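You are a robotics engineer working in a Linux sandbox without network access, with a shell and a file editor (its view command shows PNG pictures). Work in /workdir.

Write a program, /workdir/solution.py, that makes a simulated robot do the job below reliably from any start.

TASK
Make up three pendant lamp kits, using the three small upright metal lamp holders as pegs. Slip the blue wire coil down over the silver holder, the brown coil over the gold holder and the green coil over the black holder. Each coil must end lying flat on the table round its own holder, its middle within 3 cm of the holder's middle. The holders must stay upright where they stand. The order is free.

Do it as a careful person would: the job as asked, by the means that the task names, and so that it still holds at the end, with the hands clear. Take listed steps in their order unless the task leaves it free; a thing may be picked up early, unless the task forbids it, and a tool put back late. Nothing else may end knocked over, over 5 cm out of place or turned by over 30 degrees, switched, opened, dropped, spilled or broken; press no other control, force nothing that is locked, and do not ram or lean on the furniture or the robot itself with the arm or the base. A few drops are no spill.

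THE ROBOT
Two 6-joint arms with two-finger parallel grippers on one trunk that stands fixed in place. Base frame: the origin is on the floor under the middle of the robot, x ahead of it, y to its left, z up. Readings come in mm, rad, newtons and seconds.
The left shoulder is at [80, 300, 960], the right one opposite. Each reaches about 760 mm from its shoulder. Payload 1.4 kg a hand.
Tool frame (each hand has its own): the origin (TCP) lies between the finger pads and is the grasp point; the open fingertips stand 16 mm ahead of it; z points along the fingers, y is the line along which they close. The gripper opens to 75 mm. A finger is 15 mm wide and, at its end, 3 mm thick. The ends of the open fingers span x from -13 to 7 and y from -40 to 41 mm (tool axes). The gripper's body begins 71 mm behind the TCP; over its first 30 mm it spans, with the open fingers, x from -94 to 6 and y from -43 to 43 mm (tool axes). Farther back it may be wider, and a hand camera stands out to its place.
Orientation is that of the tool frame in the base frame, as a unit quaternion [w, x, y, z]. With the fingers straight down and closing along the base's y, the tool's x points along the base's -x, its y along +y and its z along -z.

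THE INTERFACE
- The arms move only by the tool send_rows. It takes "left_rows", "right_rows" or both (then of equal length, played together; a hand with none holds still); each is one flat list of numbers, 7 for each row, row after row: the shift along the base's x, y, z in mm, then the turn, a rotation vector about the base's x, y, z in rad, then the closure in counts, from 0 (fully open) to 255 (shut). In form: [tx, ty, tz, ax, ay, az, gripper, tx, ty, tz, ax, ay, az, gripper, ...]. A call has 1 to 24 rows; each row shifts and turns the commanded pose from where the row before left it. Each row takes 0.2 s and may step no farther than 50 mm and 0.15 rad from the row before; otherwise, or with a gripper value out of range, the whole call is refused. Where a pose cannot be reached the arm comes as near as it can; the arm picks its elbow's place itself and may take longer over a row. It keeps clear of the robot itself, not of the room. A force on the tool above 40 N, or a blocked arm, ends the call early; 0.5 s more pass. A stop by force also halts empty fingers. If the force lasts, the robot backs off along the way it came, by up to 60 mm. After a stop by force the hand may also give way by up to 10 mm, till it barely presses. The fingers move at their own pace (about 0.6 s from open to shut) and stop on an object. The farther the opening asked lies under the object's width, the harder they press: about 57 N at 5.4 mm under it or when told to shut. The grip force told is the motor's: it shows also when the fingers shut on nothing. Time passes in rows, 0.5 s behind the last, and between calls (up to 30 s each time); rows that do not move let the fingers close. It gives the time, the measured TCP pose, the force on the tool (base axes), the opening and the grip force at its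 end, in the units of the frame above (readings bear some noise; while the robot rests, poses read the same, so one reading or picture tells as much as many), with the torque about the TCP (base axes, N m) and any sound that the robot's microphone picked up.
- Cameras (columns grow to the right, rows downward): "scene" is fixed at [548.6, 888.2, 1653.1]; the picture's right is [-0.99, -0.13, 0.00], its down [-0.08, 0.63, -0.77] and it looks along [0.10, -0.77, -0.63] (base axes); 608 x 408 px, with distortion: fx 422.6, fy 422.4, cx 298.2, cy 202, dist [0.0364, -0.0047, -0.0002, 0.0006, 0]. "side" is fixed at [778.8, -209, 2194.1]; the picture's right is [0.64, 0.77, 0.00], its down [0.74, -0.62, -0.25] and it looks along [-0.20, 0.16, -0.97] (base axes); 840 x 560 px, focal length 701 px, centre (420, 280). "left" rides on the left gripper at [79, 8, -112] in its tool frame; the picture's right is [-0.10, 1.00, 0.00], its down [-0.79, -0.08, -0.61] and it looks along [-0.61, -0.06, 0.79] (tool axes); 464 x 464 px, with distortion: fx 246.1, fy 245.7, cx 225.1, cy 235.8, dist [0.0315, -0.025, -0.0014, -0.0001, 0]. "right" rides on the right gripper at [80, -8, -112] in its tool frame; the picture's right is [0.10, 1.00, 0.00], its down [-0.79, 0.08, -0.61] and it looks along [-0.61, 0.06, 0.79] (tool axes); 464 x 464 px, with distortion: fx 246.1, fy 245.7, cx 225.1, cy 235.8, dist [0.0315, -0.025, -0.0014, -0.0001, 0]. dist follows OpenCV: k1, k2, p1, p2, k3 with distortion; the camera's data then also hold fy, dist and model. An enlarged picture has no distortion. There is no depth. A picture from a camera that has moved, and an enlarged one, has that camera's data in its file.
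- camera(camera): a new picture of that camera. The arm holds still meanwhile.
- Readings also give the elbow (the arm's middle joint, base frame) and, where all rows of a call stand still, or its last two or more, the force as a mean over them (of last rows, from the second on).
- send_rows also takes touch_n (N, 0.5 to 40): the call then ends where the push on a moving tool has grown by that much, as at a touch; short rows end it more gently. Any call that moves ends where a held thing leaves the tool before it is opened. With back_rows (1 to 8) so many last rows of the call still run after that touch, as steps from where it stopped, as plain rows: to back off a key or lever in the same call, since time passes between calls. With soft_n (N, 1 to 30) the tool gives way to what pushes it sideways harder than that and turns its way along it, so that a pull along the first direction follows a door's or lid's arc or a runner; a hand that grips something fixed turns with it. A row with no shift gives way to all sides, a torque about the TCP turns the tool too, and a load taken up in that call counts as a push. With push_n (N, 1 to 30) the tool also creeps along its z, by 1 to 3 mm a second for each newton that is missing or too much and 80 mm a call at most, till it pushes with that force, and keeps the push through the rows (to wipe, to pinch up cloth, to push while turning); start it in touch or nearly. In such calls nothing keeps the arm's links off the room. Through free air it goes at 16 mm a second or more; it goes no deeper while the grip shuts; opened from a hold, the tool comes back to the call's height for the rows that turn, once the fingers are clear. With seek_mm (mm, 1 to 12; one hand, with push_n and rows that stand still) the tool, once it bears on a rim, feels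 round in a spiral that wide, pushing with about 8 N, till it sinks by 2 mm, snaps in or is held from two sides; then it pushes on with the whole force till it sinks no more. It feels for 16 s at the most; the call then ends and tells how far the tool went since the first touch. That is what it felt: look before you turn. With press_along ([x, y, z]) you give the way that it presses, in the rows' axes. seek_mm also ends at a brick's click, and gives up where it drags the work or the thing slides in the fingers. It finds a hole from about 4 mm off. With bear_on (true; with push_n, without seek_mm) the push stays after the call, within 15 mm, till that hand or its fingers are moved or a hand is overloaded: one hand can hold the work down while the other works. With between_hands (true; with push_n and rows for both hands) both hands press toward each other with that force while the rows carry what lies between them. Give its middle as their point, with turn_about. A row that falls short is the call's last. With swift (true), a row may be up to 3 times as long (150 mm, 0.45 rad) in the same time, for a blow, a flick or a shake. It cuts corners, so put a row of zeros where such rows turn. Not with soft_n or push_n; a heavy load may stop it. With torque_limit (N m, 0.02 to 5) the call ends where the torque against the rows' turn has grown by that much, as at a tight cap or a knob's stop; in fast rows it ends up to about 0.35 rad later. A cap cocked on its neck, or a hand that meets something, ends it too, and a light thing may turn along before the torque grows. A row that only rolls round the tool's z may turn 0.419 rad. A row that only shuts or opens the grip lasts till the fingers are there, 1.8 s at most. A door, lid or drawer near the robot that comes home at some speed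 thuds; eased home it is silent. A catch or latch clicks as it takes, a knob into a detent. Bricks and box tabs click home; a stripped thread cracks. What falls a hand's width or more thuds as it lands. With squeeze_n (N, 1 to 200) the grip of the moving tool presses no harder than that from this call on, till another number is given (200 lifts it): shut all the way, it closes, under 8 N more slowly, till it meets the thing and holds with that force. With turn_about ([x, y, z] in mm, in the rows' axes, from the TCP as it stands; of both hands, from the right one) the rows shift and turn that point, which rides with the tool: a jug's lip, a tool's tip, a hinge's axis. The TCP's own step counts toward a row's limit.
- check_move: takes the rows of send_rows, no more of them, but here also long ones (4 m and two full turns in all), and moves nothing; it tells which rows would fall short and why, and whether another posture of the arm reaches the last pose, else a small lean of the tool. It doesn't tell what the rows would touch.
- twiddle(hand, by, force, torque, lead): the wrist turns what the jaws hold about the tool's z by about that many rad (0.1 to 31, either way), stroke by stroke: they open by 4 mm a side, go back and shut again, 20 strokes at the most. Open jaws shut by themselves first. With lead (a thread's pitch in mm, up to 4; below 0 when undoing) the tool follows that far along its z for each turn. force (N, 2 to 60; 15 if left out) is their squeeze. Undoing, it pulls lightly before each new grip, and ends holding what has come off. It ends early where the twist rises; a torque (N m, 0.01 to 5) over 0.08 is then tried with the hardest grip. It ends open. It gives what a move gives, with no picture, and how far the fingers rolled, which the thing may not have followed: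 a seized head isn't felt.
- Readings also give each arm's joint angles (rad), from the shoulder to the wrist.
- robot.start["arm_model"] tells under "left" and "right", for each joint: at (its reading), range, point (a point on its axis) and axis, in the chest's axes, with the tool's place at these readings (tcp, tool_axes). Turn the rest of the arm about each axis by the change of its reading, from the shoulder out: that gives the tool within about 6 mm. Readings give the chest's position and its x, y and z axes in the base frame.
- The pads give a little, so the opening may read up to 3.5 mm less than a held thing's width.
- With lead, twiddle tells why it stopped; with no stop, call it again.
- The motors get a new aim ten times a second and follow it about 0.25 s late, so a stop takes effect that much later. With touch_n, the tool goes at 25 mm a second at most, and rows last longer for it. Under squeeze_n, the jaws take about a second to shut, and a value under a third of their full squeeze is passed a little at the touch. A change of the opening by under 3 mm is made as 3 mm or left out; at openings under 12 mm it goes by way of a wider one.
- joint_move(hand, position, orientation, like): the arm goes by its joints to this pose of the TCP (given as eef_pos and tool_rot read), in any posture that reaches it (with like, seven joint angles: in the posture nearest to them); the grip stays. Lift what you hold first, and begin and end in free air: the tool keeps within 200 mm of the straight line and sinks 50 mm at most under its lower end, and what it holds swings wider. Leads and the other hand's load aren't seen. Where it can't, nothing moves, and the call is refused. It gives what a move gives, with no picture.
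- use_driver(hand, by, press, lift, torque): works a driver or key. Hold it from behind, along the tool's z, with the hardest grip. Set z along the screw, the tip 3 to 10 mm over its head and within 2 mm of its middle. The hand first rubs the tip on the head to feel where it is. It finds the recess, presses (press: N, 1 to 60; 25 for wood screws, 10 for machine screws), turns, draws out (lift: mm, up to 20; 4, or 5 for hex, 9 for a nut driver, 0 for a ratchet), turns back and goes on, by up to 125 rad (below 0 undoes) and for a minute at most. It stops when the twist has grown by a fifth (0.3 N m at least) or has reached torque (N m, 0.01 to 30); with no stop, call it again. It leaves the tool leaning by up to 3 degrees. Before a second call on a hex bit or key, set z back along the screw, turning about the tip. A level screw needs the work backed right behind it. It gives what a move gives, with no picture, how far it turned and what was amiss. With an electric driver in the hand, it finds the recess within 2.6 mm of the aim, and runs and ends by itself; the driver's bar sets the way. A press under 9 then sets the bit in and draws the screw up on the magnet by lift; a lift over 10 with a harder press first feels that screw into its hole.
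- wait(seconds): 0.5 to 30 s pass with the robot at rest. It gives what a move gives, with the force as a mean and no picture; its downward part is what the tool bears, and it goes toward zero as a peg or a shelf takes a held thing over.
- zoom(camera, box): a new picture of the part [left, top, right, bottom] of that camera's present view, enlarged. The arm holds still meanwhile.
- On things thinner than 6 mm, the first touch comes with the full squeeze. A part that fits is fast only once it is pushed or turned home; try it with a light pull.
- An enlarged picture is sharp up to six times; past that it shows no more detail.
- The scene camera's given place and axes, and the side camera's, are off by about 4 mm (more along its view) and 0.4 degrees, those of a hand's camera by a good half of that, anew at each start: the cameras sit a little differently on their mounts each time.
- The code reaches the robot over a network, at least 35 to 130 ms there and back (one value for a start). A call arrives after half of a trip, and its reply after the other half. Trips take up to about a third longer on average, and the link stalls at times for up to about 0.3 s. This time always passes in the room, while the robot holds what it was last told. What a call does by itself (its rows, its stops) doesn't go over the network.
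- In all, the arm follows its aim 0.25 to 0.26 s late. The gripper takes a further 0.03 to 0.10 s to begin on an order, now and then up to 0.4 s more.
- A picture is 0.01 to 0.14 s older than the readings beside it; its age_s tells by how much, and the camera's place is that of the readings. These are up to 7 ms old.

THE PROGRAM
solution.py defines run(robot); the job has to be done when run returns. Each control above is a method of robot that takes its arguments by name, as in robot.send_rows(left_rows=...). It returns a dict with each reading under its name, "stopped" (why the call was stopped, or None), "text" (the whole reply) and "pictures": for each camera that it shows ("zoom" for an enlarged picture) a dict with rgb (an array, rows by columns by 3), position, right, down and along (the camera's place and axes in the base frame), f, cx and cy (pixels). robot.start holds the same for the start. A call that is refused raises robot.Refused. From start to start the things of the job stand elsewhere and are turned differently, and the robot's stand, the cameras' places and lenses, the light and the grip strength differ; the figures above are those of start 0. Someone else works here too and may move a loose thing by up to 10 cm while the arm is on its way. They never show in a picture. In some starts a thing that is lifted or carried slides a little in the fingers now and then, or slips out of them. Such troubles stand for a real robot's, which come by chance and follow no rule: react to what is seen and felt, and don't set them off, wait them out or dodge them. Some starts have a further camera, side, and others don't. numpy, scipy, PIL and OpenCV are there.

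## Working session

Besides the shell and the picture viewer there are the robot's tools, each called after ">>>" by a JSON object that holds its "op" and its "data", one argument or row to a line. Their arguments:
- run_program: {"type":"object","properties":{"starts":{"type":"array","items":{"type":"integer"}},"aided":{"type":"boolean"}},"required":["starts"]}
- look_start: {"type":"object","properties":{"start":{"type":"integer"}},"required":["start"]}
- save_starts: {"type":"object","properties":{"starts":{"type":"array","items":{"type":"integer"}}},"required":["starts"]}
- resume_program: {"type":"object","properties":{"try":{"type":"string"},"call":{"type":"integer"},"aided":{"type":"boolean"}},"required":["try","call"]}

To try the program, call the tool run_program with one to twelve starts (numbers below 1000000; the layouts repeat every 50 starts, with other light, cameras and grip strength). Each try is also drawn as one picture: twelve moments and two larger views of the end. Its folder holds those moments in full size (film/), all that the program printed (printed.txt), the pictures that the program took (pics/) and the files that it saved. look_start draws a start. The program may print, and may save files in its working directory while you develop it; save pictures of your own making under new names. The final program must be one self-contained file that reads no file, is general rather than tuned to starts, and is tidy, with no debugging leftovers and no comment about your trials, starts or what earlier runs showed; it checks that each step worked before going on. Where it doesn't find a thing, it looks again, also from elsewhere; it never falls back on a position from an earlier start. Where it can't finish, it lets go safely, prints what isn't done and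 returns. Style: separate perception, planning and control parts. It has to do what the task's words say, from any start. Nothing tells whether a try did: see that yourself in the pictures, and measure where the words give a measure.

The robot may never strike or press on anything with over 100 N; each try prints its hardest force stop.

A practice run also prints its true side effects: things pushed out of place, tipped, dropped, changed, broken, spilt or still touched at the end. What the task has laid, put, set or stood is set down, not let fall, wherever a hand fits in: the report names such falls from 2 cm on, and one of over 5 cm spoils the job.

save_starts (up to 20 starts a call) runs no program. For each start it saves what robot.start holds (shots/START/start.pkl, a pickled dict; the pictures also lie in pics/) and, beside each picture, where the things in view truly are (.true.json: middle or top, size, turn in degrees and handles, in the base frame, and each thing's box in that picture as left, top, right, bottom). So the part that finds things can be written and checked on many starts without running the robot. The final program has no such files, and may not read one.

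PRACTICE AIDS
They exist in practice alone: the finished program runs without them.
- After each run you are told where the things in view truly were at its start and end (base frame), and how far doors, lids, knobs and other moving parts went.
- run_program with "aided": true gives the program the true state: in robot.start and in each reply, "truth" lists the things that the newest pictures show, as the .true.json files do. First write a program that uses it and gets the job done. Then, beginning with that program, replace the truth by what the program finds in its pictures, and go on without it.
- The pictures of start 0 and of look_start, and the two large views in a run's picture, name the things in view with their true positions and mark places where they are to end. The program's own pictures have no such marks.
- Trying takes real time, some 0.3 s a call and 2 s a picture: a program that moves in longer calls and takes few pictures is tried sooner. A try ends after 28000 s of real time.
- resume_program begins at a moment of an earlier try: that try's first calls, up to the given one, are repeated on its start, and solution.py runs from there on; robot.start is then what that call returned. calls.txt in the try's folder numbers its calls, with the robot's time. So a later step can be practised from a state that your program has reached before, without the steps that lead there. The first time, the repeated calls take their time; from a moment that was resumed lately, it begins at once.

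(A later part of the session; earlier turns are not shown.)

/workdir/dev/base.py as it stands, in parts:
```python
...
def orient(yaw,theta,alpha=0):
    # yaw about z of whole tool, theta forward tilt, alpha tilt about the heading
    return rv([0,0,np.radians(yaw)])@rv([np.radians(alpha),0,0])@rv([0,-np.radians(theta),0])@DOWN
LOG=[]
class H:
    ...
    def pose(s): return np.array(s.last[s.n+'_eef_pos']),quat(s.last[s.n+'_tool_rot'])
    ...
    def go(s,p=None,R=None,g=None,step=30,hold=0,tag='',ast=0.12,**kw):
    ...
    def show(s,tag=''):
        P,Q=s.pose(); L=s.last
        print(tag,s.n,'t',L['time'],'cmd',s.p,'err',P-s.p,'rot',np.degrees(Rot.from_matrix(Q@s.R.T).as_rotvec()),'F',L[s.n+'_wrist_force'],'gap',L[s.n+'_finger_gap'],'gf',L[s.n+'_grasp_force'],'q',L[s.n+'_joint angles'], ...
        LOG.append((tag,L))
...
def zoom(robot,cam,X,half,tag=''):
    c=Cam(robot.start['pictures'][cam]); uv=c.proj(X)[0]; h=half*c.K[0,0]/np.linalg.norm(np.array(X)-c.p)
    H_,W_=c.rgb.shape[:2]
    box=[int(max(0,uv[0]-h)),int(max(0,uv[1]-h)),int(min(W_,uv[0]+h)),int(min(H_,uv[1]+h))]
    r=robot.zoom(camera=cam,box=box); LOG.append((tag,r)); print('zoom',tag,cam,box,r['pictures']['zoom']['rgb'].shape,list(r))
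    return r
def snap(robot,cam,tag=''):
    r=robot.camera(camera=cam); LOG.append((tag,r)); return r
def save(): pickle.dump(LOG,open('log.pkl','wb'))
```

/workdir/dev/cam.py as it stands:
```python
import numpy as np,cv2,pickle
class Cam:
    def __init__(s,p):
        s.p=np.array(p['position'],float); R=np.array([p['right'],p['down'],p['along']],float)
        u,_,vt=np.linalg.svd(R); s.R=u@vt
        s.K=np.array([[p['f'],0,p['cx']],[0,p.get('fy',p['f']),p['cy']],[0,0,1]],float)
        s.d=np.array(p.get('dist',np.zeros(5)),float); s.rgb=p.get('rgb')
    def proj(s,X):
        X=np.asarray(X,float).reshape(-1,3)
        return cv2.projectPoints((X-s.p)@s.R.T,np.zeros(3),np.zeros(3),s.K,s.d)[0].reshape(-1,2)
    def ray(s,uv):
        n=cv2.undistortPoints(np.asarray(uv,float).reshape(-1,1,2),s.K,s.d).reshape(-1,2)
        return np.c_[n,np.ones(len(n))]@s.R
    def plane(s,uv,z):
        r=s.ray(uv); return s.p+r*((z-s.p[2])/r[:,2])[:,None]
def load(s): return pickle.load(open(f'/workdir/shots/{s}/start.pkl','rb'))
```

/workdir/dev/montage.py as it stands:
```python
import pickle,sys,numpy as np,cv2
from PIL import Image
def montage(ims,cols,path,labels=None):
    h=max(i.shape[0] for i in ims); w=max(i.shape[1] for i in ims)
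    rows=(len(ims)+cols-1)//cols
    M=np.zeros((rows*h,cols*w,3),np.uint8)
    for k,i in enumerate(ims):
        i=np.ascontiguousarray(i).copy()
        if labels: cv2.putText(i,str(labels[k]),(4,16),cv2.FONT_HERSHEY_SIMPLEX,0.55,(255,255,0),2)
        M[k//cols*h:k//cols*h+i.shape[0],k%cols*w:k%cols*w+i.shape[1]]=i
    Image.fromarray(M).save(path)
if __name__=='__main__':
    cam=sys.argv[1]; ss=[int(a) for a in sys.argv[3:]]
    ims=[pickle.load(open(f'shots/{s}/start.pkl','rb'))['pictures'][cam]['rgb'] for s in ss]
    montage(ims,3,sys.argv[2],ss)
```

```bash
cd /workdir/runs/003_start1 && ls . pics film && cut -c1-260 printed.txt | sed -n '24,60p'; cat calls.txt | cut -c1-150 | head -12; cd /workdir/dev; cat > show.py <<'E'
import sys,pickle,numpy as np,cv2
from montage import montage
# usage: show.py rundir out size cols gamma  idx...
d,out,size,cols,gam=sys.argv[1],sys.argv[2],int(sys.argv[3]),int(sys.argv[4]),float(sys.argv[5])
L=pickle.load(open(d+'/log.pkl','rb'))
P=[(i,t,k,p['rgb']) for i,(t,r) in enumerate(L) if t!='start' for k,p in r.get('pictures',{}).items()]
sel=[int(a) for a in sys.argv[6:]] or range(len(P))
ims=[];lab=[]
for j in sel:
    i,t,k,im=P[j]; s=size/max(im.shape[:2])
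    im=cv2.resize(im,None,fx=s,fy=s,interpolation=cv2.INTER_AREA if s<1 else cv2.INTER_CUBIC)
    ims.append(((im/255.)**gam*255).astype(np.uint8)); lab.append(f'{j} {t} {k}')
montage(ims,cols,out,lab); print(len(P))
E
python3 show.py ../runs/003_start1 v.png 480 4 0.7 0 1 2 3 4 5 6 7; python3 show.py ../runs/003_start1 v2.png 464 4 0.8 8 9 10 11 12 13 14
```

```text
.:
calls.txt
film
film.png
log.pkl
pics
printed.txt
solution.py

film:
00_0s.png
01_0s.png
02_8s.png
03_8s.png
04_14s.png
05_14s.png
06_20s.png
07_20s.png
08_26s.png
09_26s.png
10_26s.png
11_26s.png

pics:
000_left.json
000_left.png
000_right.json
000_right.png
000_scene.json
000_scene.png
000_side.json
000_side.png
005_zoom.json
005_zoom.png
006_zoom.json
006_zoom.png
007_zoom.json
007_zoom.png
008_zoom.json
008_zoom.png
009_zoom.json
009_zoom.png
010_zoom.json
010_zoom.png
013_zoom.json
013_zoom.png
015_zoom.json
015_zoom.png
016_left.json
016_left.png
021_left.json
021_left.png
023_left.json
023_left.png
026_left.json
026_left.png
028_left.json
028_left.png
030_left.json
030_left.png
032_left.json
032_left.png
still left t 3.6 cmd [303.9 302.6 985.3] err [-0.1  0.  -4.1] rot [0.   0.57 0.  ] F [-1.3, 0.9, -1.2] gap 74.9 gf 0.1 q [-0.005, 0.073, 0.0, 1.747, 1.337, 1.576, -0.005] stop None []
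still left t 4.3 cmd [303.9 302.6 985.3] err [ 0.   0.  -4.1] rot [0.   0.57 0.  ] F [-0.2, -0.1, -2.0] gap 74.9 gf 0.1 q [-0.005, 0.073, 0.0, 1.747, 1.337, 1.576, -0.005] stop None []
zoom grip side [641, 236, 840, 488] (560, 840, 3) ['stopped', 'text', '2.22 times; it has an f, cx and cy of its own', 'truth', 'pictures']
2.22 times; it has an f, cx and cy of its own
{'position': array([ 444.9,  990.8, 1383. ]), 'right': array([-0.96, -0.29,  0.  ]), 'down': array([-0.11,  0.36, -0.93]), 'along': array([ 0.27, -0.89, -0.38]), 'f': 1670.4, 'cx': -93.3, 'cy': 97.8, 'age_s': 0.099}
zoom coil side [463, 336, 647, 520] (560, 840, 3) ['stopped', 'text', '3.04 times; it has an f, cx and cy of its own', 'truth', 'pictures']
zoom holder side [417, 354, 499, 436] (560, 840, 3) ['stopped', 'text', '6.83 times; it has an f, cx and cy of its own', 'truth', 'pictures']
zoom coil scene [267, 91, 318, 142] (410, 608, 3) ['stopped', 'text', '8.08 times; it has an f, cx and cy of its own', 'truth', 'pictures']
zoom holder scene [309, 104, 333, 127] (410, 608, 3) ['stopped', 'text', '15.97 times; it has an f, cx and cy of its own', 'truth', 'pictures']
zoom holder scene [341, 171, 368, 198] (410, 608, 3) ['stopped', 'text', '15.17 times; it has an f, cx and cy of its own', 'truth', 'pictures']
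yaw-90 left t 8.2 cmd [303.9 302.6 985.3] err [ 2.3  0.6 -0.7] rot [ 0.08 -0.08  0.49] F [2.6, 1.0, 1.0] gap 74.9 gf 0.1 q [0.166, -0.087, 0.0, 1.89, 1.337, 1.573, -1.398] stop None []
zoom grip side [653, 238, 840, 489] (560, 840, 3) ['stopped', 'text', '2.23 times; it has an f, cx and cy of its own', 'truth', 'pictures']
shut left t 10.3 cmd [303.9 302.6 985.3] err [ 1.6  0.4 -0.8] rot [0.16 0.   0.16] F [1.8, -0.3, -0.5] gap 0.0 gf 40.1 q [0.168, -0.087, 0.0, 1.89, 1.339, 1.573, -1.4] stop None []
zoom grip side [653, 238, 840, 489] (560, 840, 3) ['stopped', 'text', '2.23 times; it has an f, cx and cy of its own', 'truth', 'pictures']
half left t 12.1 cmd [303.9 302.6 985.3] err [ 1.6  0.6 -0.8] rot [0.16 0.   0.32] F [1.8, 0.6, -0.5] gap 36.9 gf 0.0 q [0.166, -0.087, 0.0, 1.89, 1.339, 1.573, -1.4] stop None []
open left t 13.7 cmd [303.9 302.6 985.3] err [ 1.4  0.4 -0.7] rot [0.08 0.08 0.16] F [1.3, -0.2, -0.5] gap 74.9 gf 0.0 q [0.168, -0.087, 0.0, 1.89, 1.339, 1.573, -1.4] stop None []
view left t 17.1 cmd [ 420.  280. 1000.] err [-4.6 -0.9  0.5] rot [ 0.11 -0.57 -2.98] F [-6.3, -0.5, -2.6] gap 74.9 gf 0.0 q [0.058, 0.518, 0.0, 1.086, 1.527, 1.573, 0.007] stop None []
view left t 18.3 cmd [460. 300. 980.] err [-2.4 -1.3 -2.9] rot [ 0.6   0.19 -2.1 ] F [6.5, -1.6, 2.9] gap 74.9 gf 0.0 q [0.007, 0.33, 0.0, 1.449, 1.018, 1.571, -0.033] stop None []
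view left t 19.6 cmd [500. 302. 960.] err [-3.3 -1.3 -5.8] rot [ 1.54  0.23 -1.88] F [1.0, -1.8, -0.1] gap 74.9 gf 0.1 q [0.003, 0.19, 0.0, 1.827, 0.429, 1.571, -0.04] stop None []
view left t 20.7 cmd [505. 302. 930.] err [-2.6 -1.5  3.8] rot [ 1.54 -0.86 -1.88] F [0.3, -0.8, 2.8] gap 74.9 gf 0.1 q [0.003, 0.218, 0.0, 1.888, 0.323, 1.573, -0.04] stop None []
view left t 22.1 cmd [ 600.  302. 1000.] err [-4.3  0.   2.5] rot [ 1.54 -0.75 -1.88] F [-10.1, 0.0, -4.1] gap 74.9 gf 0.0 q [0.0, 0.569, 0.0, 1.121, 0.742, 1.573, -0.042] stop None []
view left t 23.2 cmd [ 660.  302. 1000.] err [-7.6 -0.8  1.1] rot [ 1.86  0.05 -1.54] F [-10.4, 0.9, -3.1] gap 74.9 gf 0.1 q [0.0, 0.679, 0.0, 1.037, 0.553, 1.571, -0.042] stop None []
{'stopped': None, 'text': 'left hand would fall short: row 5, 6, 7, 8, 9, 10, 11, 12 (row 5: the arm is stretched; short by 6.0 mm and 0.0 rad; no clear posture reaches the last pose from here)', 'left hand would fall short': 'row 5, 6, 7, 8, 9, 10, 11, 12 (ro
back left t 25.7 cmd [ 400.  302. 1000.] err [-1.   0.  -2.9] rot [ 0.32 -0.55 -2.39] F [0.3, -1.5, 0.0] gap 74.9 gf 0.1 q [0.0, 0.26, 0.0, 1.447, 1.251, 1.569, -0.044] stop None []
1 1.4 s send_rows
2 2.8 s send_rows
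3 3.6 s send_rows
4 4.3 s send_rows
5 4.4 s zoom
6 4.5 s zoom
7 4.6 s zoom
8 4.7 s zoom
9 4.8 s zoom
10 4.9 s zoom
11 8.2 s send_rows
12 8.3 s zoom
15
15
```

View /workdir/dev/v.png

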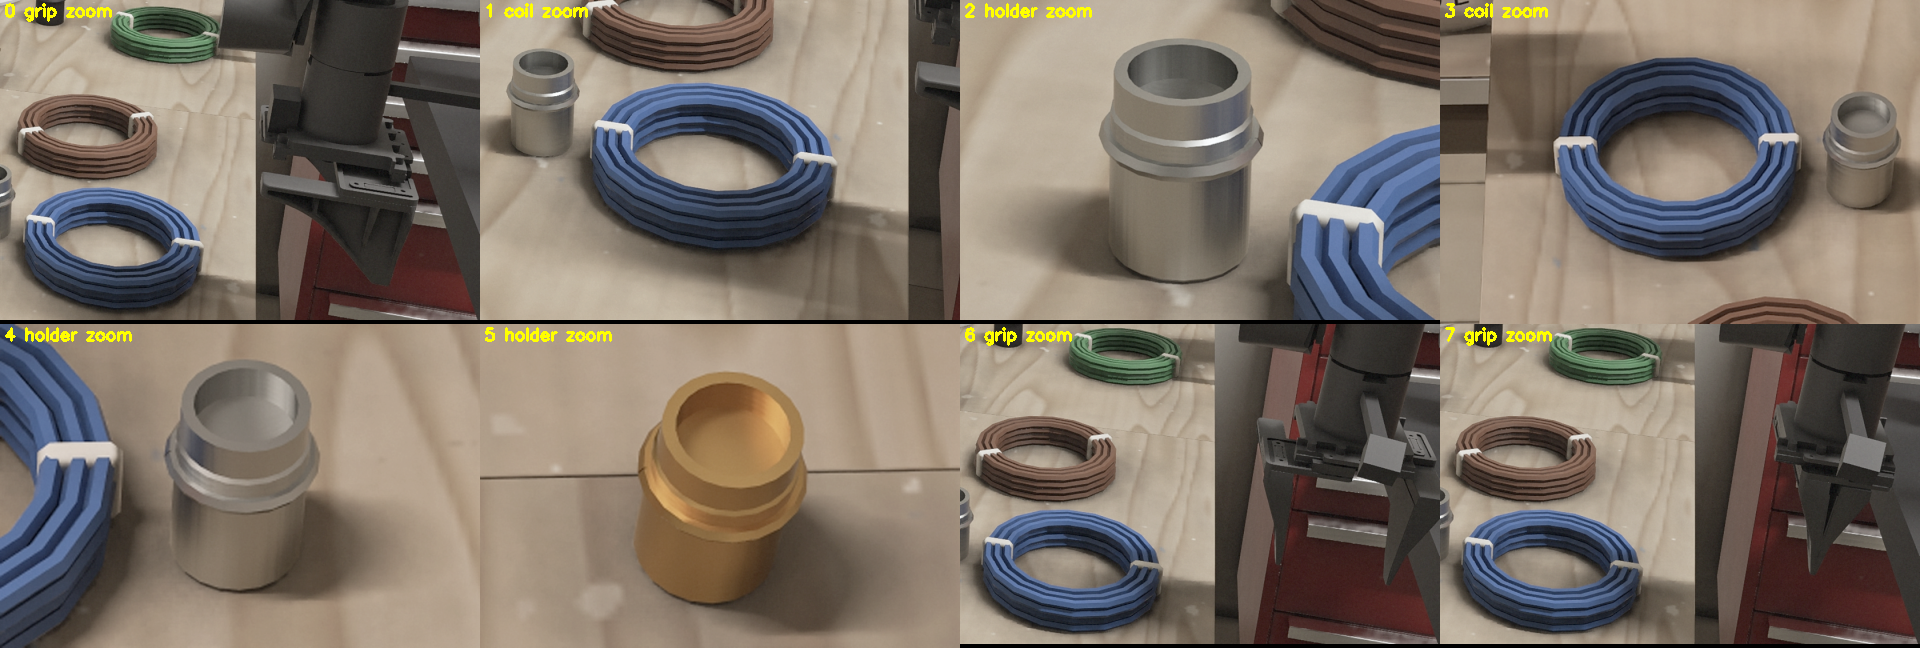

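View /workdir/dev/v2.png

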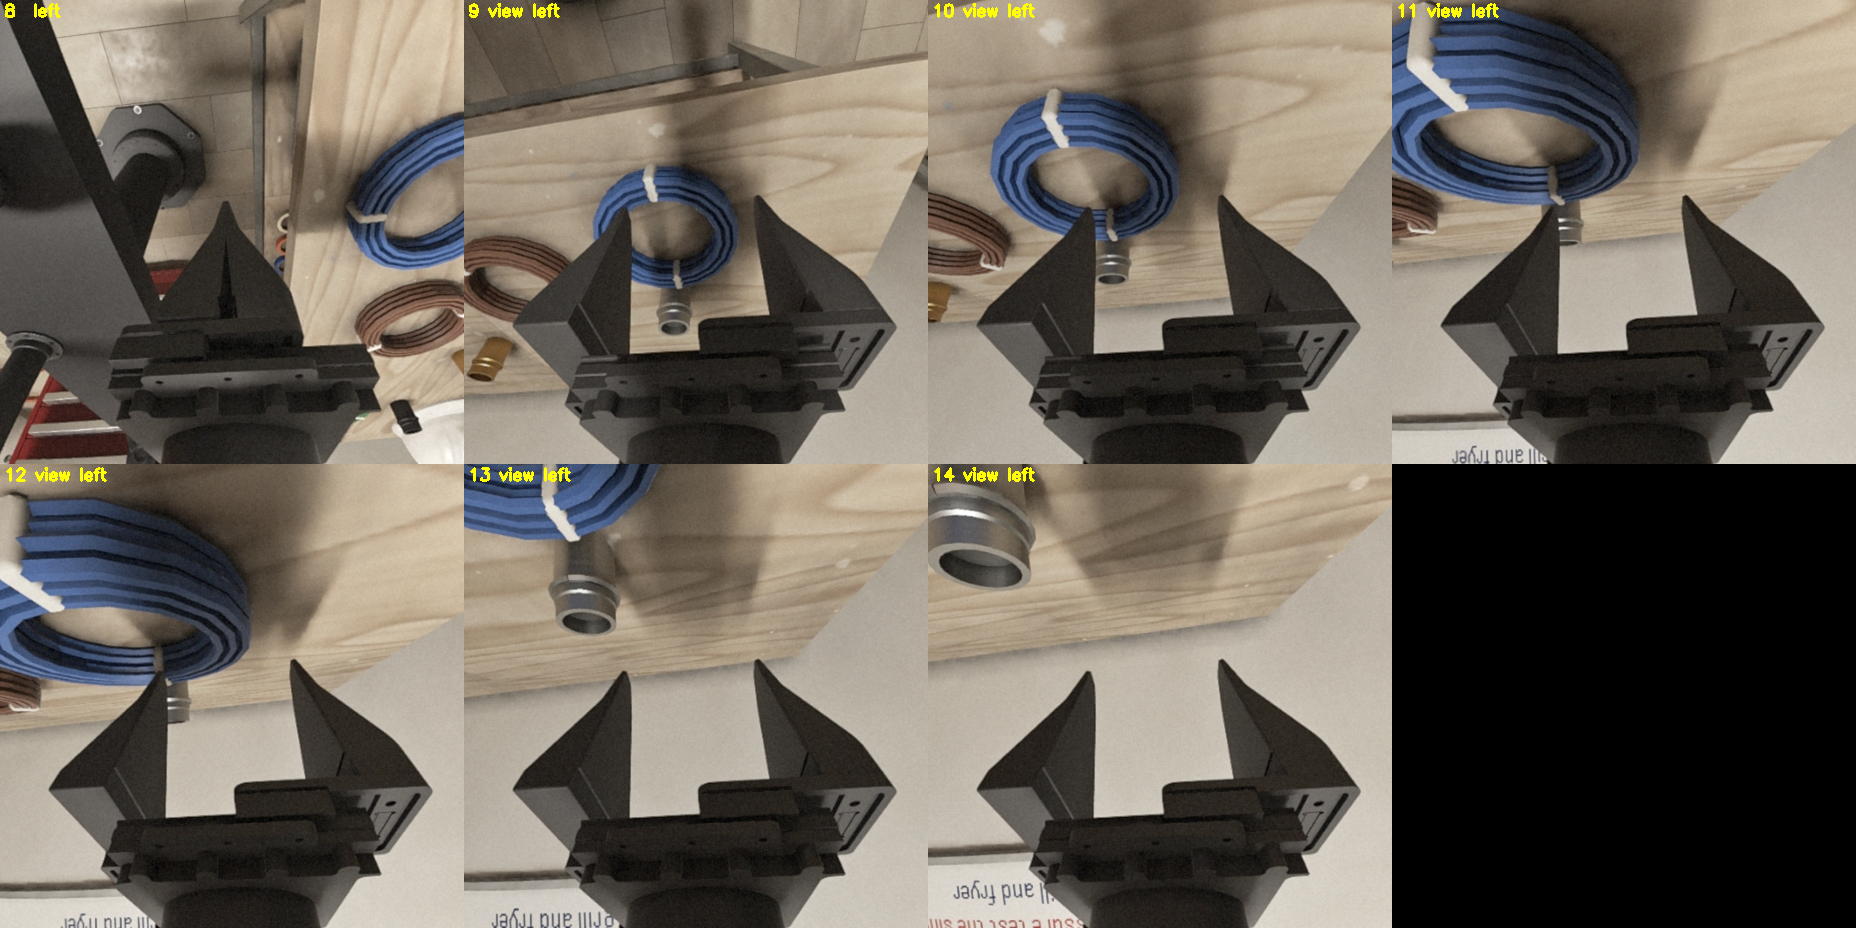

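```bash
cd /workdir/dev; cat > ov.py <<'E'
import sys,pickle,numpy as np,cv2
from cam import *
from montage import montage
L=pickle.load(open('../runs/003_start1/log.pkl','rb'))
st=L[0][1]
P=[(t,k,p,r) for t,r in L[1:] for k,p in r.get('pictures',{}).items()]
def circ(c,r,z,n=64):
    a=np.linspace(0,2*np.pi,n); return np.c_[c[0]+r*np.cos(a),c[1]+r*np.sin(a),np.full(n,z)]
ims=[]
for j in [1,2,3,5,9,10,11,13]:
    t,k,p,r=P[j]; p=dict(p)
    if k=='zoom':
        for n in('side','scene'):
            if np.allclose(st['pictures'][n]['position'],p['position']):
                for a in('right','down','along'): p[a]=st['pictures'][n][a]
    c=Cam(p); im=p['rgb'].copy()
    for X in [circ((508,239),76,908),circ((508,239),50,908),circ((508,239),76,882),circ((627,225),18,942),circ((627,225),19,880),circ((727,-127),18,942),circ((727,-127),19,880)]:
        if (((X-c.p)@c.R[2])>20).all(): cv2.polylines(im,[(c.proj(X)*16).astype(np.int32)],False,(255,0,0),1,cv2.LINE_AA,4)
    s=480/max(im.shape[:2]); ims.append(cv2.resize(im,None,fx=s,fy=s,interpolation=cv2.INTER_AREA))
montage(ims,4,'v.png')
E
python3 ov.py
```

```text
(no output)
```

View /workdir/dev/v.png

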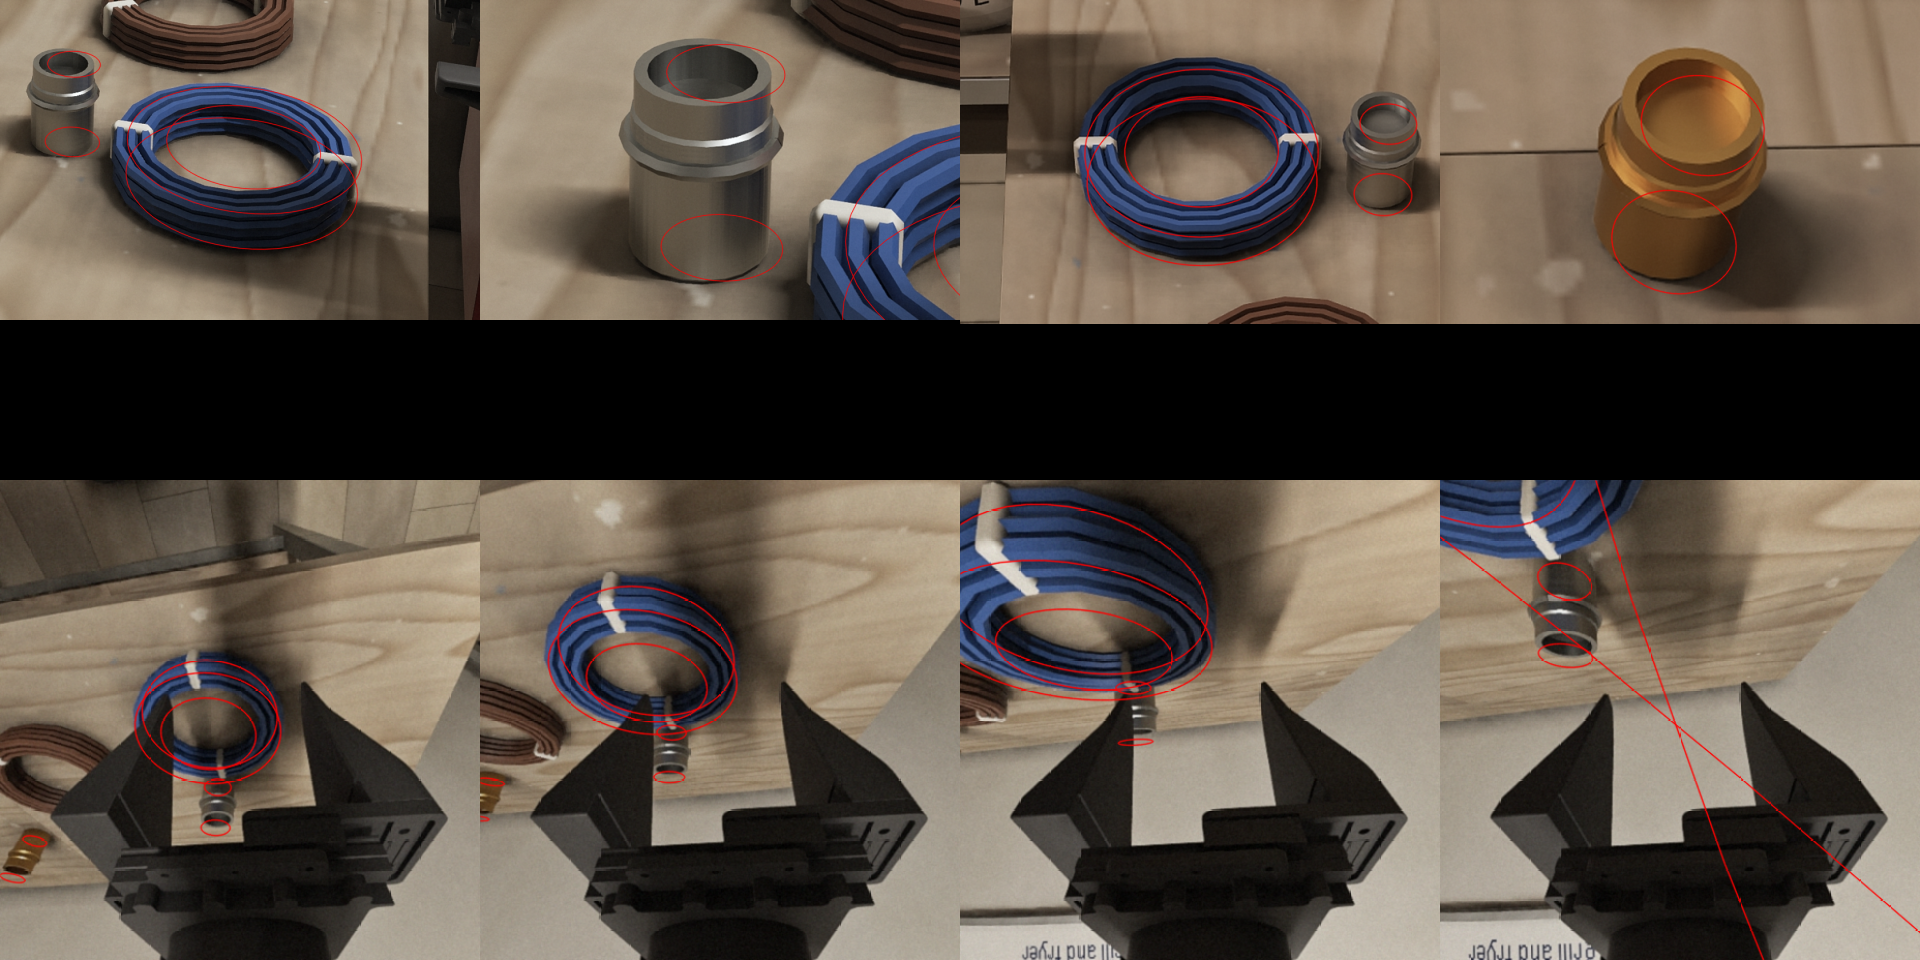

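```bash
cd /workdir && cat > dev/p2.py <<'E'
def coil(r,near):
    c=[o for o in r['truth'] if o['name']=='wire coil']
    o=min(c,key=lambda o:np.hypot(o['centre'][0]-near[0],o['centre'][1]-near[1]))
    return o['centre'],o['tilt'],o['yaw'],o['foot_top_z']
def cnt(gap): return 255*(1-gap/75)
def run(robot):
    L=H(robot,'left')
    LOG.append(('start',robot.start))
    def look(tag,hand=False):
        r=zoom(robot,'side',L.p+[0,-20,20],120,tag); print('   COIL',coil(r,L.p))
        if hand: snap(robot,'left',tag)
    L.go(L.p+[0,0,100],tag='up')
    c=np.array([508,239,880.]); yaw=30; y=np.radians(yaw)
    g=c+65*np.array([-np.sin(y),np.cos(y),0])
    L.go(g+[0,0,90],orient(yaw,35),g=cnt(60),tag='above'); look('above',1)
    L.go(g+[0,0,30],step=15,tag='low')
    L.go(g+[0,0,5],step=3,tag='touch',touch_n=5); look('touch',1)
    P,Q=L.pose(); 
    L.go(step=3,tag='still',hold=2)
    L.go(L.p+[0,0,10],step=3,tag='up10',hold=2)
    L.go(L.p+[0,0,5],step=3,tag='up5',hold=2)
    L.go(g=255,hold=3,tag='shut'); look('shut',1)
    L.go(L.p+[0,0,40],step=8,tag='lift',hold=3); look('lift',1)
    L.go(L.p+[0,0,40],step=8,tag='lift',hold=3); look('lift',1)
    L.go([560,400,990],step=15,tag='move',hold=2); look('move')
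    L.go([580,420,960],orient(50,35,-35),step=15,tag='tilt',hold=2,ast=0.06); look('tilt',1)
    L.go([580,420,895],step=3,tag='touch',touch_n=5); look('touch',1)
    for gap in [28,31,34,37,40,43,46,50,56]:
        L.go(g=cnt(gap),hold=1,tag=f'open{gap}'); look(f'open{gap}')
    snap(robot,'left','end')
    L.go(L.p+[0,0,40]-L.R[:,2]*50,step=8,tag='away'); look('away')
    save()
E
cat dev/base.py dev/p2.py > solution.py
```

```text
(no output)
```

>>> {"op": "run_program", "data": {
  "starts": [1],
  "aided": true
}}

```text
start 1: the program ran to its end; ended at 42 s after 49 calls; force stops 0; side effects: none; picture: runs/004_start1/film.png
truly, at the start (base frame, mm): wire coil middle [508.0, 239.0, 895.0], turned 0.0 degrees; store table top [680.0, -100.0, 880.0], turned -90.0 degrees; wire coil middle [564.0, 26.0, 895.0], turned -147.0 degrees; wire coil middle [505.0, -320.0, 895.0], turned -21.0 degrees; lamp holder middle [627.0, 225.0, 911.0], turned -180.0 degrees; lamp holder middle [681.0, -362.0, 911.0], turned -180.0 degrees
truly, at the end (base frame, mm): wire coil middle [618.0, 386.0, 895.0], turned 29.0 degrees; store table top [680.0, -100.0, 880.0], turned -90.0 degrees; wire coil middle [564.0, 26.0, 895.0], turned -147.0 degrees; wire coil middle [505.0, -320.0, 895.0], turned -21.0 degrees; lamp holder middle [627.0, 225.0, 911.0], turned -180.0 degrees; lamp holder middle [681.0, -362.0, 911.0], turned -180.0 degrees
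, 370, 579, 560] (560, 840, 3) ['stopped', 'text', '2.95 times; it has an f, cx and cy of its own', 'truth', 'pictures']
   COIL ([618.0, 386.0, 895.0], 0, 29.0, [880.0, 911.0])
open40 left t 34.9 cmd [580. 420. 895.] err [-18.4  -1.9   5.6] rot [ 0.65  6.43 -0.02] F [-0.2, -0.1, 0.9] gap 39.9 gf 0.0 q [-0.311, 0.492, 0.0, 1.696, 0.227, 1.511, 0.77] stop None []
zoom open40 side [344, 370, 579, 560] (560, 840, 3) ['stopped', 'text', '2.95 times; it has an f, cx and cy of its own', 'truth', 'pictures']
   COIL ([618.0, 386.0, 895.0], 0, 29.0, [880.0, 911.0])
open43 left t 36.0 cmd [580. 420. 895.] err [-17.6  -2.4   6.3] rot [ 0.52  6.22 -0.1 ] F [-1.3, -0.4, -0.2] gap 42.9 gf 0.1 q [-0.311, 0.492, 0.0, 1.695, 0.225, 1.506, 0.771] stop None []
zoom open43 side [344, 370, 579, 560] (560, 840, 3) ['stopped', 'text', '2.95 times; it has an f, cx and cy of its own', 'truth', 'pictures']
   COIL ([618.0, 386.0, 895.0], 0, 29.0, [880.0, 911.0])
open46 left t 37.0 cmd [580. 420. 895.] err [-16.6  -2.7   7.3] rot [ 0.29  5.93 -0.16] F [0.4, -0.1, 0.6] gap 46.0 gf 0.0 q [-0.311, 0.492, 0.0, 1.695, 0.222, 1.503, 0.773] stop None []
zoom open46 side [344, 370, 579, 560] (560, 840, 3) ['stopped', 'text', '2.95 times; it has an f, cx and cy of its own', 'truth', 'pictures']
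   COIL ([618.0, 386.0, 895.0], 0, 29.0, [880.0, 911.0])
open50 left t 38.1 cmd [580. 420. 895.] err [-15.8  -3.    8. ] rot [ 0.15  5.53 -0.29] F [1.1, 1.0, 1.0] gap 49.8 gf 0.1 q [-0.311, 0.492, 0.0, 1.695, 0.216, 1.499, 0.775] stop None []
zoom open50 side [344, 370, 579, 560] (560, 840, 3) ['stopped', 'text', '2.95 times; it has an f, cx and cy of its own', 'truth', 'pictures']
   COIL ([618.0, 386.0, 895.0], 0, 29.0, [880.0, 911.0])
open56 left t 39.2 cmd [580. 420. 895.] err [-14.3  -4.    9.8] rot [ 0.06  5.2  -0.3 ] F [-0.2, -0.9, 1.3] gap 55.9 gf 0.1 q [-0.309, 0.492, 0.0, 1.691, 0.216, 1.494, 0.777] stop None []
zoom open56 side [344, 370, 579, 560] (560, 840, 3) ['stopped', 'text', '2.95 times; it has an f, cx and cy of its own', 'truth', 'pictures']
   COIL ([618.0, 386.0, 895.0], 0, 29.0, [880.0, 911.0])
away left t 42.1 cmd [543.57 413.13 968.55] err [-20.47  -3.43  -5.65] rot [-0.28  7.78  0.2 ] F [0.2, 0.1, -3.4] gap 55.9 gf 0.1 q [-0.321, 0.298, 0.0, 1.702, 0.445, 1.501, 0.77] stop None []
zoom away side [378, 301, 628, 551] (560, 840, 3) ['stopped', 'text', '2.24 times; it has an f, cx and cy of its own', 'truth', 'pictures']
   COIL ([618.0, 386.0, 895.0], 0, 29.0, [880.0, 911.0])
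```

```bash
cd /workdir/runs/004_start1 && grep -v '^zoom' printed.txt | sed 's/ q \[[^]]*\]//' | cut -c1-250 | head -34; cd ../../dev;  python3 show.py ../runs/004_start1 v.png 400 5 0.75 0 1 2 3 4 5 8 9 10 11 12 13 14 15 16 17 18 19 20 24
```

```text
up left t 1.4 cmd [303.9 302.6 985.3] err [-0.3 -0.2 -4.6] rot [0.   0.69 0.  ] F [-0.5, 0.7, -2.0] gap 74.9 gf 0.0 stop None []
above left t 3.4 cmd [475.5  295.29 970.  ] err [-2.6   0.91 -0.5 ] rot [-0.32  0.37 -0.41] F [-2.3, 0.7, -0.3] gap 60.0 gf 0.0 stop None []
   COIL ([508.0, 239.0, 895.0], 0, 0.0, [880.0, 911.0])
low left t 4.9 cmd [475.5  295.29 910.  ] err [1.9  0.21 4.5 ] rot [-0.35 -0.35 -0.51] F [1.4, -0.1, 2.4] gap 60.0 gf 0.0 stop None []
touch left t 7.3 cmd [475.5  295.29 885.  ] err [1.2  0.51 7.8 ] rot [-0.37 -0.4  -0.37] F [1.6, 0.1, 4.9] gap 60.0 gf 0.0 stop None []
   COIL ([508.0, 239.0, 895.0], 0, 0.0, [880.0, 911.0])
still left t 8.7 cmd [475.5  295.29 885.  ] err [1.2  0.51 7.8 ] rot [-0.37 -0.4  -0.37] F [1.3, 0.1, 4.1] gap 60.0 gf 0.1 stop None []
up10 left t 10.5 cmd [475.5  295.29 895.  ] err [ 0.2   0.71 -2.1 ] rot [-0.3  -0.11 -0.45] F [-3.1, 0.4, -1.1] gap 60.0 gf 0.3 stop None []
up5 left t 11.8 cmd [475.5  295.29 900.  ] err [-2.3   0.81 -6.3 ] rot [-0.28  0.64 -0.39] F [-0.5, 0.1, -2.5] gap 60.0 gf 0.0 stop None []
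shut left t 13.6 cmd [475.5  295.29 900.  ] err [-2.5  -0.29 -4.9 ] rot [-0.14  0.83 -0.59] F [-1.4, 0.6, -0.4] gap 23.9 gf 57.7 stop None []
   COIL ([506.0, 243.0, 895.0], 0, 1.0, [880.0, 911.0])
lift left t 16.0 cmd [475.5  295.29 940.  ] err [-19.3    2.01 -25.5 ] rot [ 0.5   6.15 -0.38] F [-0.2, 0.4, -6.6] gap 23.9 gf 57.7 stop None []
   COIL ([489.0, 246.0, 910.0], 4, 2.0, [889.0, 932.0])
lift left t 18.3 cmd [475.5  295.29 980.  ] err [-16.1    1.91 -26.7 ] rot [ 0.64  6.18 -0.45] F [-1.0, 0.4, -7.9] gap 23.9 gf 57.6 stop None []
   COIL ([492.0, 246.0, 949.0], 4, 2.0, [927.0, 971.0])
move left t 21.3 cmd [560. 400. 990.] err [-15.8  -0.1 -21.1] rot [ 0.33  4.97 -0.05] F [-6.1, -1.5, -6.5] gap 23.9 gf 58.4 stop None []
   COIL ([578.0, 348.0, 965.0], 3, 2.0, [945.0, 986.0])
tilt left t 24.8 cmd [580. 420. 960.] err [-20.   -1.9 -41.2] rot [-0.13  8.42  0.02] F [5.5, 2.3, -3.3] gap 23.6 gf 58.0 stop None []
   COIL ([604.0, 388.0, 949.0], 30, 26.0, [886.0, 1013.0])
touch left t 28.3 cmd [580. 420. 895.] err [-20.5  -1.3   2.5] rot [0.35 7.02 0.16] F [0.0, 0.1, 0.6] gap 23.9 gf 57.9 stop stopped in row 14 (left hand): the force on the tool changed by as much as was asked; the commanded pose now lies on the row's
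   COIL ([604.0, 389.0, 931.0], 30, 26.0, [865.0, 997.0])
open28 left t 30.1 cmd [580. 420. 895.] err [-17.4  -1.7   6.1] rot [ 1.    6.13 -0.39] F [-1.6, -0.8, -0.6] gap 30.8 gf 21.8 stop None []
   COIL ([618.0, 385.0, 904.0], 7, 29.0, [877.0, 931.0])
open31 left t 31.7 cmd [580. 420. 895.] err [-18.8  -1.6   5.2] rot [ 0.79  6.51 -0.12] F [1.5, 0.3, 1.0] gap 33.1 gf 14.4 stop None []
   COIL ([618.0, 386.0, 896.0], 0, 29.0, [880.0, 911.0])
open34 left t 32.7 cmd [580. 420. 895.] err [-18.8  -1.6   5.2] rot [ 0.79  6.51 -0.12] F [0.5, 0.2, 0.0] gap 33.1 gf 13.9 stop None []
   COIL ([618.0, 386.0, 896.0], 0, 29.0, [880.0, 911.0])
open37 left t 33.8 cmd [580. 420. 895.] err [-18.8  -1.6   5.2] rot [ 0.89  6.56 -0.08] F [0.1, -0.6, -0.1] gap 37.2 gf 0.1 stop None []
   COIL ([618.0, 386.0, 895.0], 0, 29.0, [880.0, 911.0])
open40 left t 34.9 cmd [580. 420. 895.] err [-18.4  -1.9   5.6] rot [ 0.65  6.43 -0.02] F [-0.2, -0.1, 0.9] gap 39.9 gf 0.0 stop None []
   COIL ([618.0, 386.0, 895.0], 0, 29.0, [880.0, 911.0])
open43 left t 36.0 cmd [580. 420. 895.] err [-17.6  -2.4   6.3] rot [ 0.52  6.22 -0.1 ] F [-1.3, -0.4, -0.2] gap 42.9 gf 0.1 stop None []
   COIL ([618.0, 386.0, 895.0], 0, 29.0, [880.0, 911.0])
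open46 left t 37.0 cmd [580. 420. 895.] err [-16.6  -2.7   7.3] rot [ 0.29  5.93 -0.16] F [0.4, -0.1, 0.6] gap 46.0 gf 0.0 stop None []
26
```

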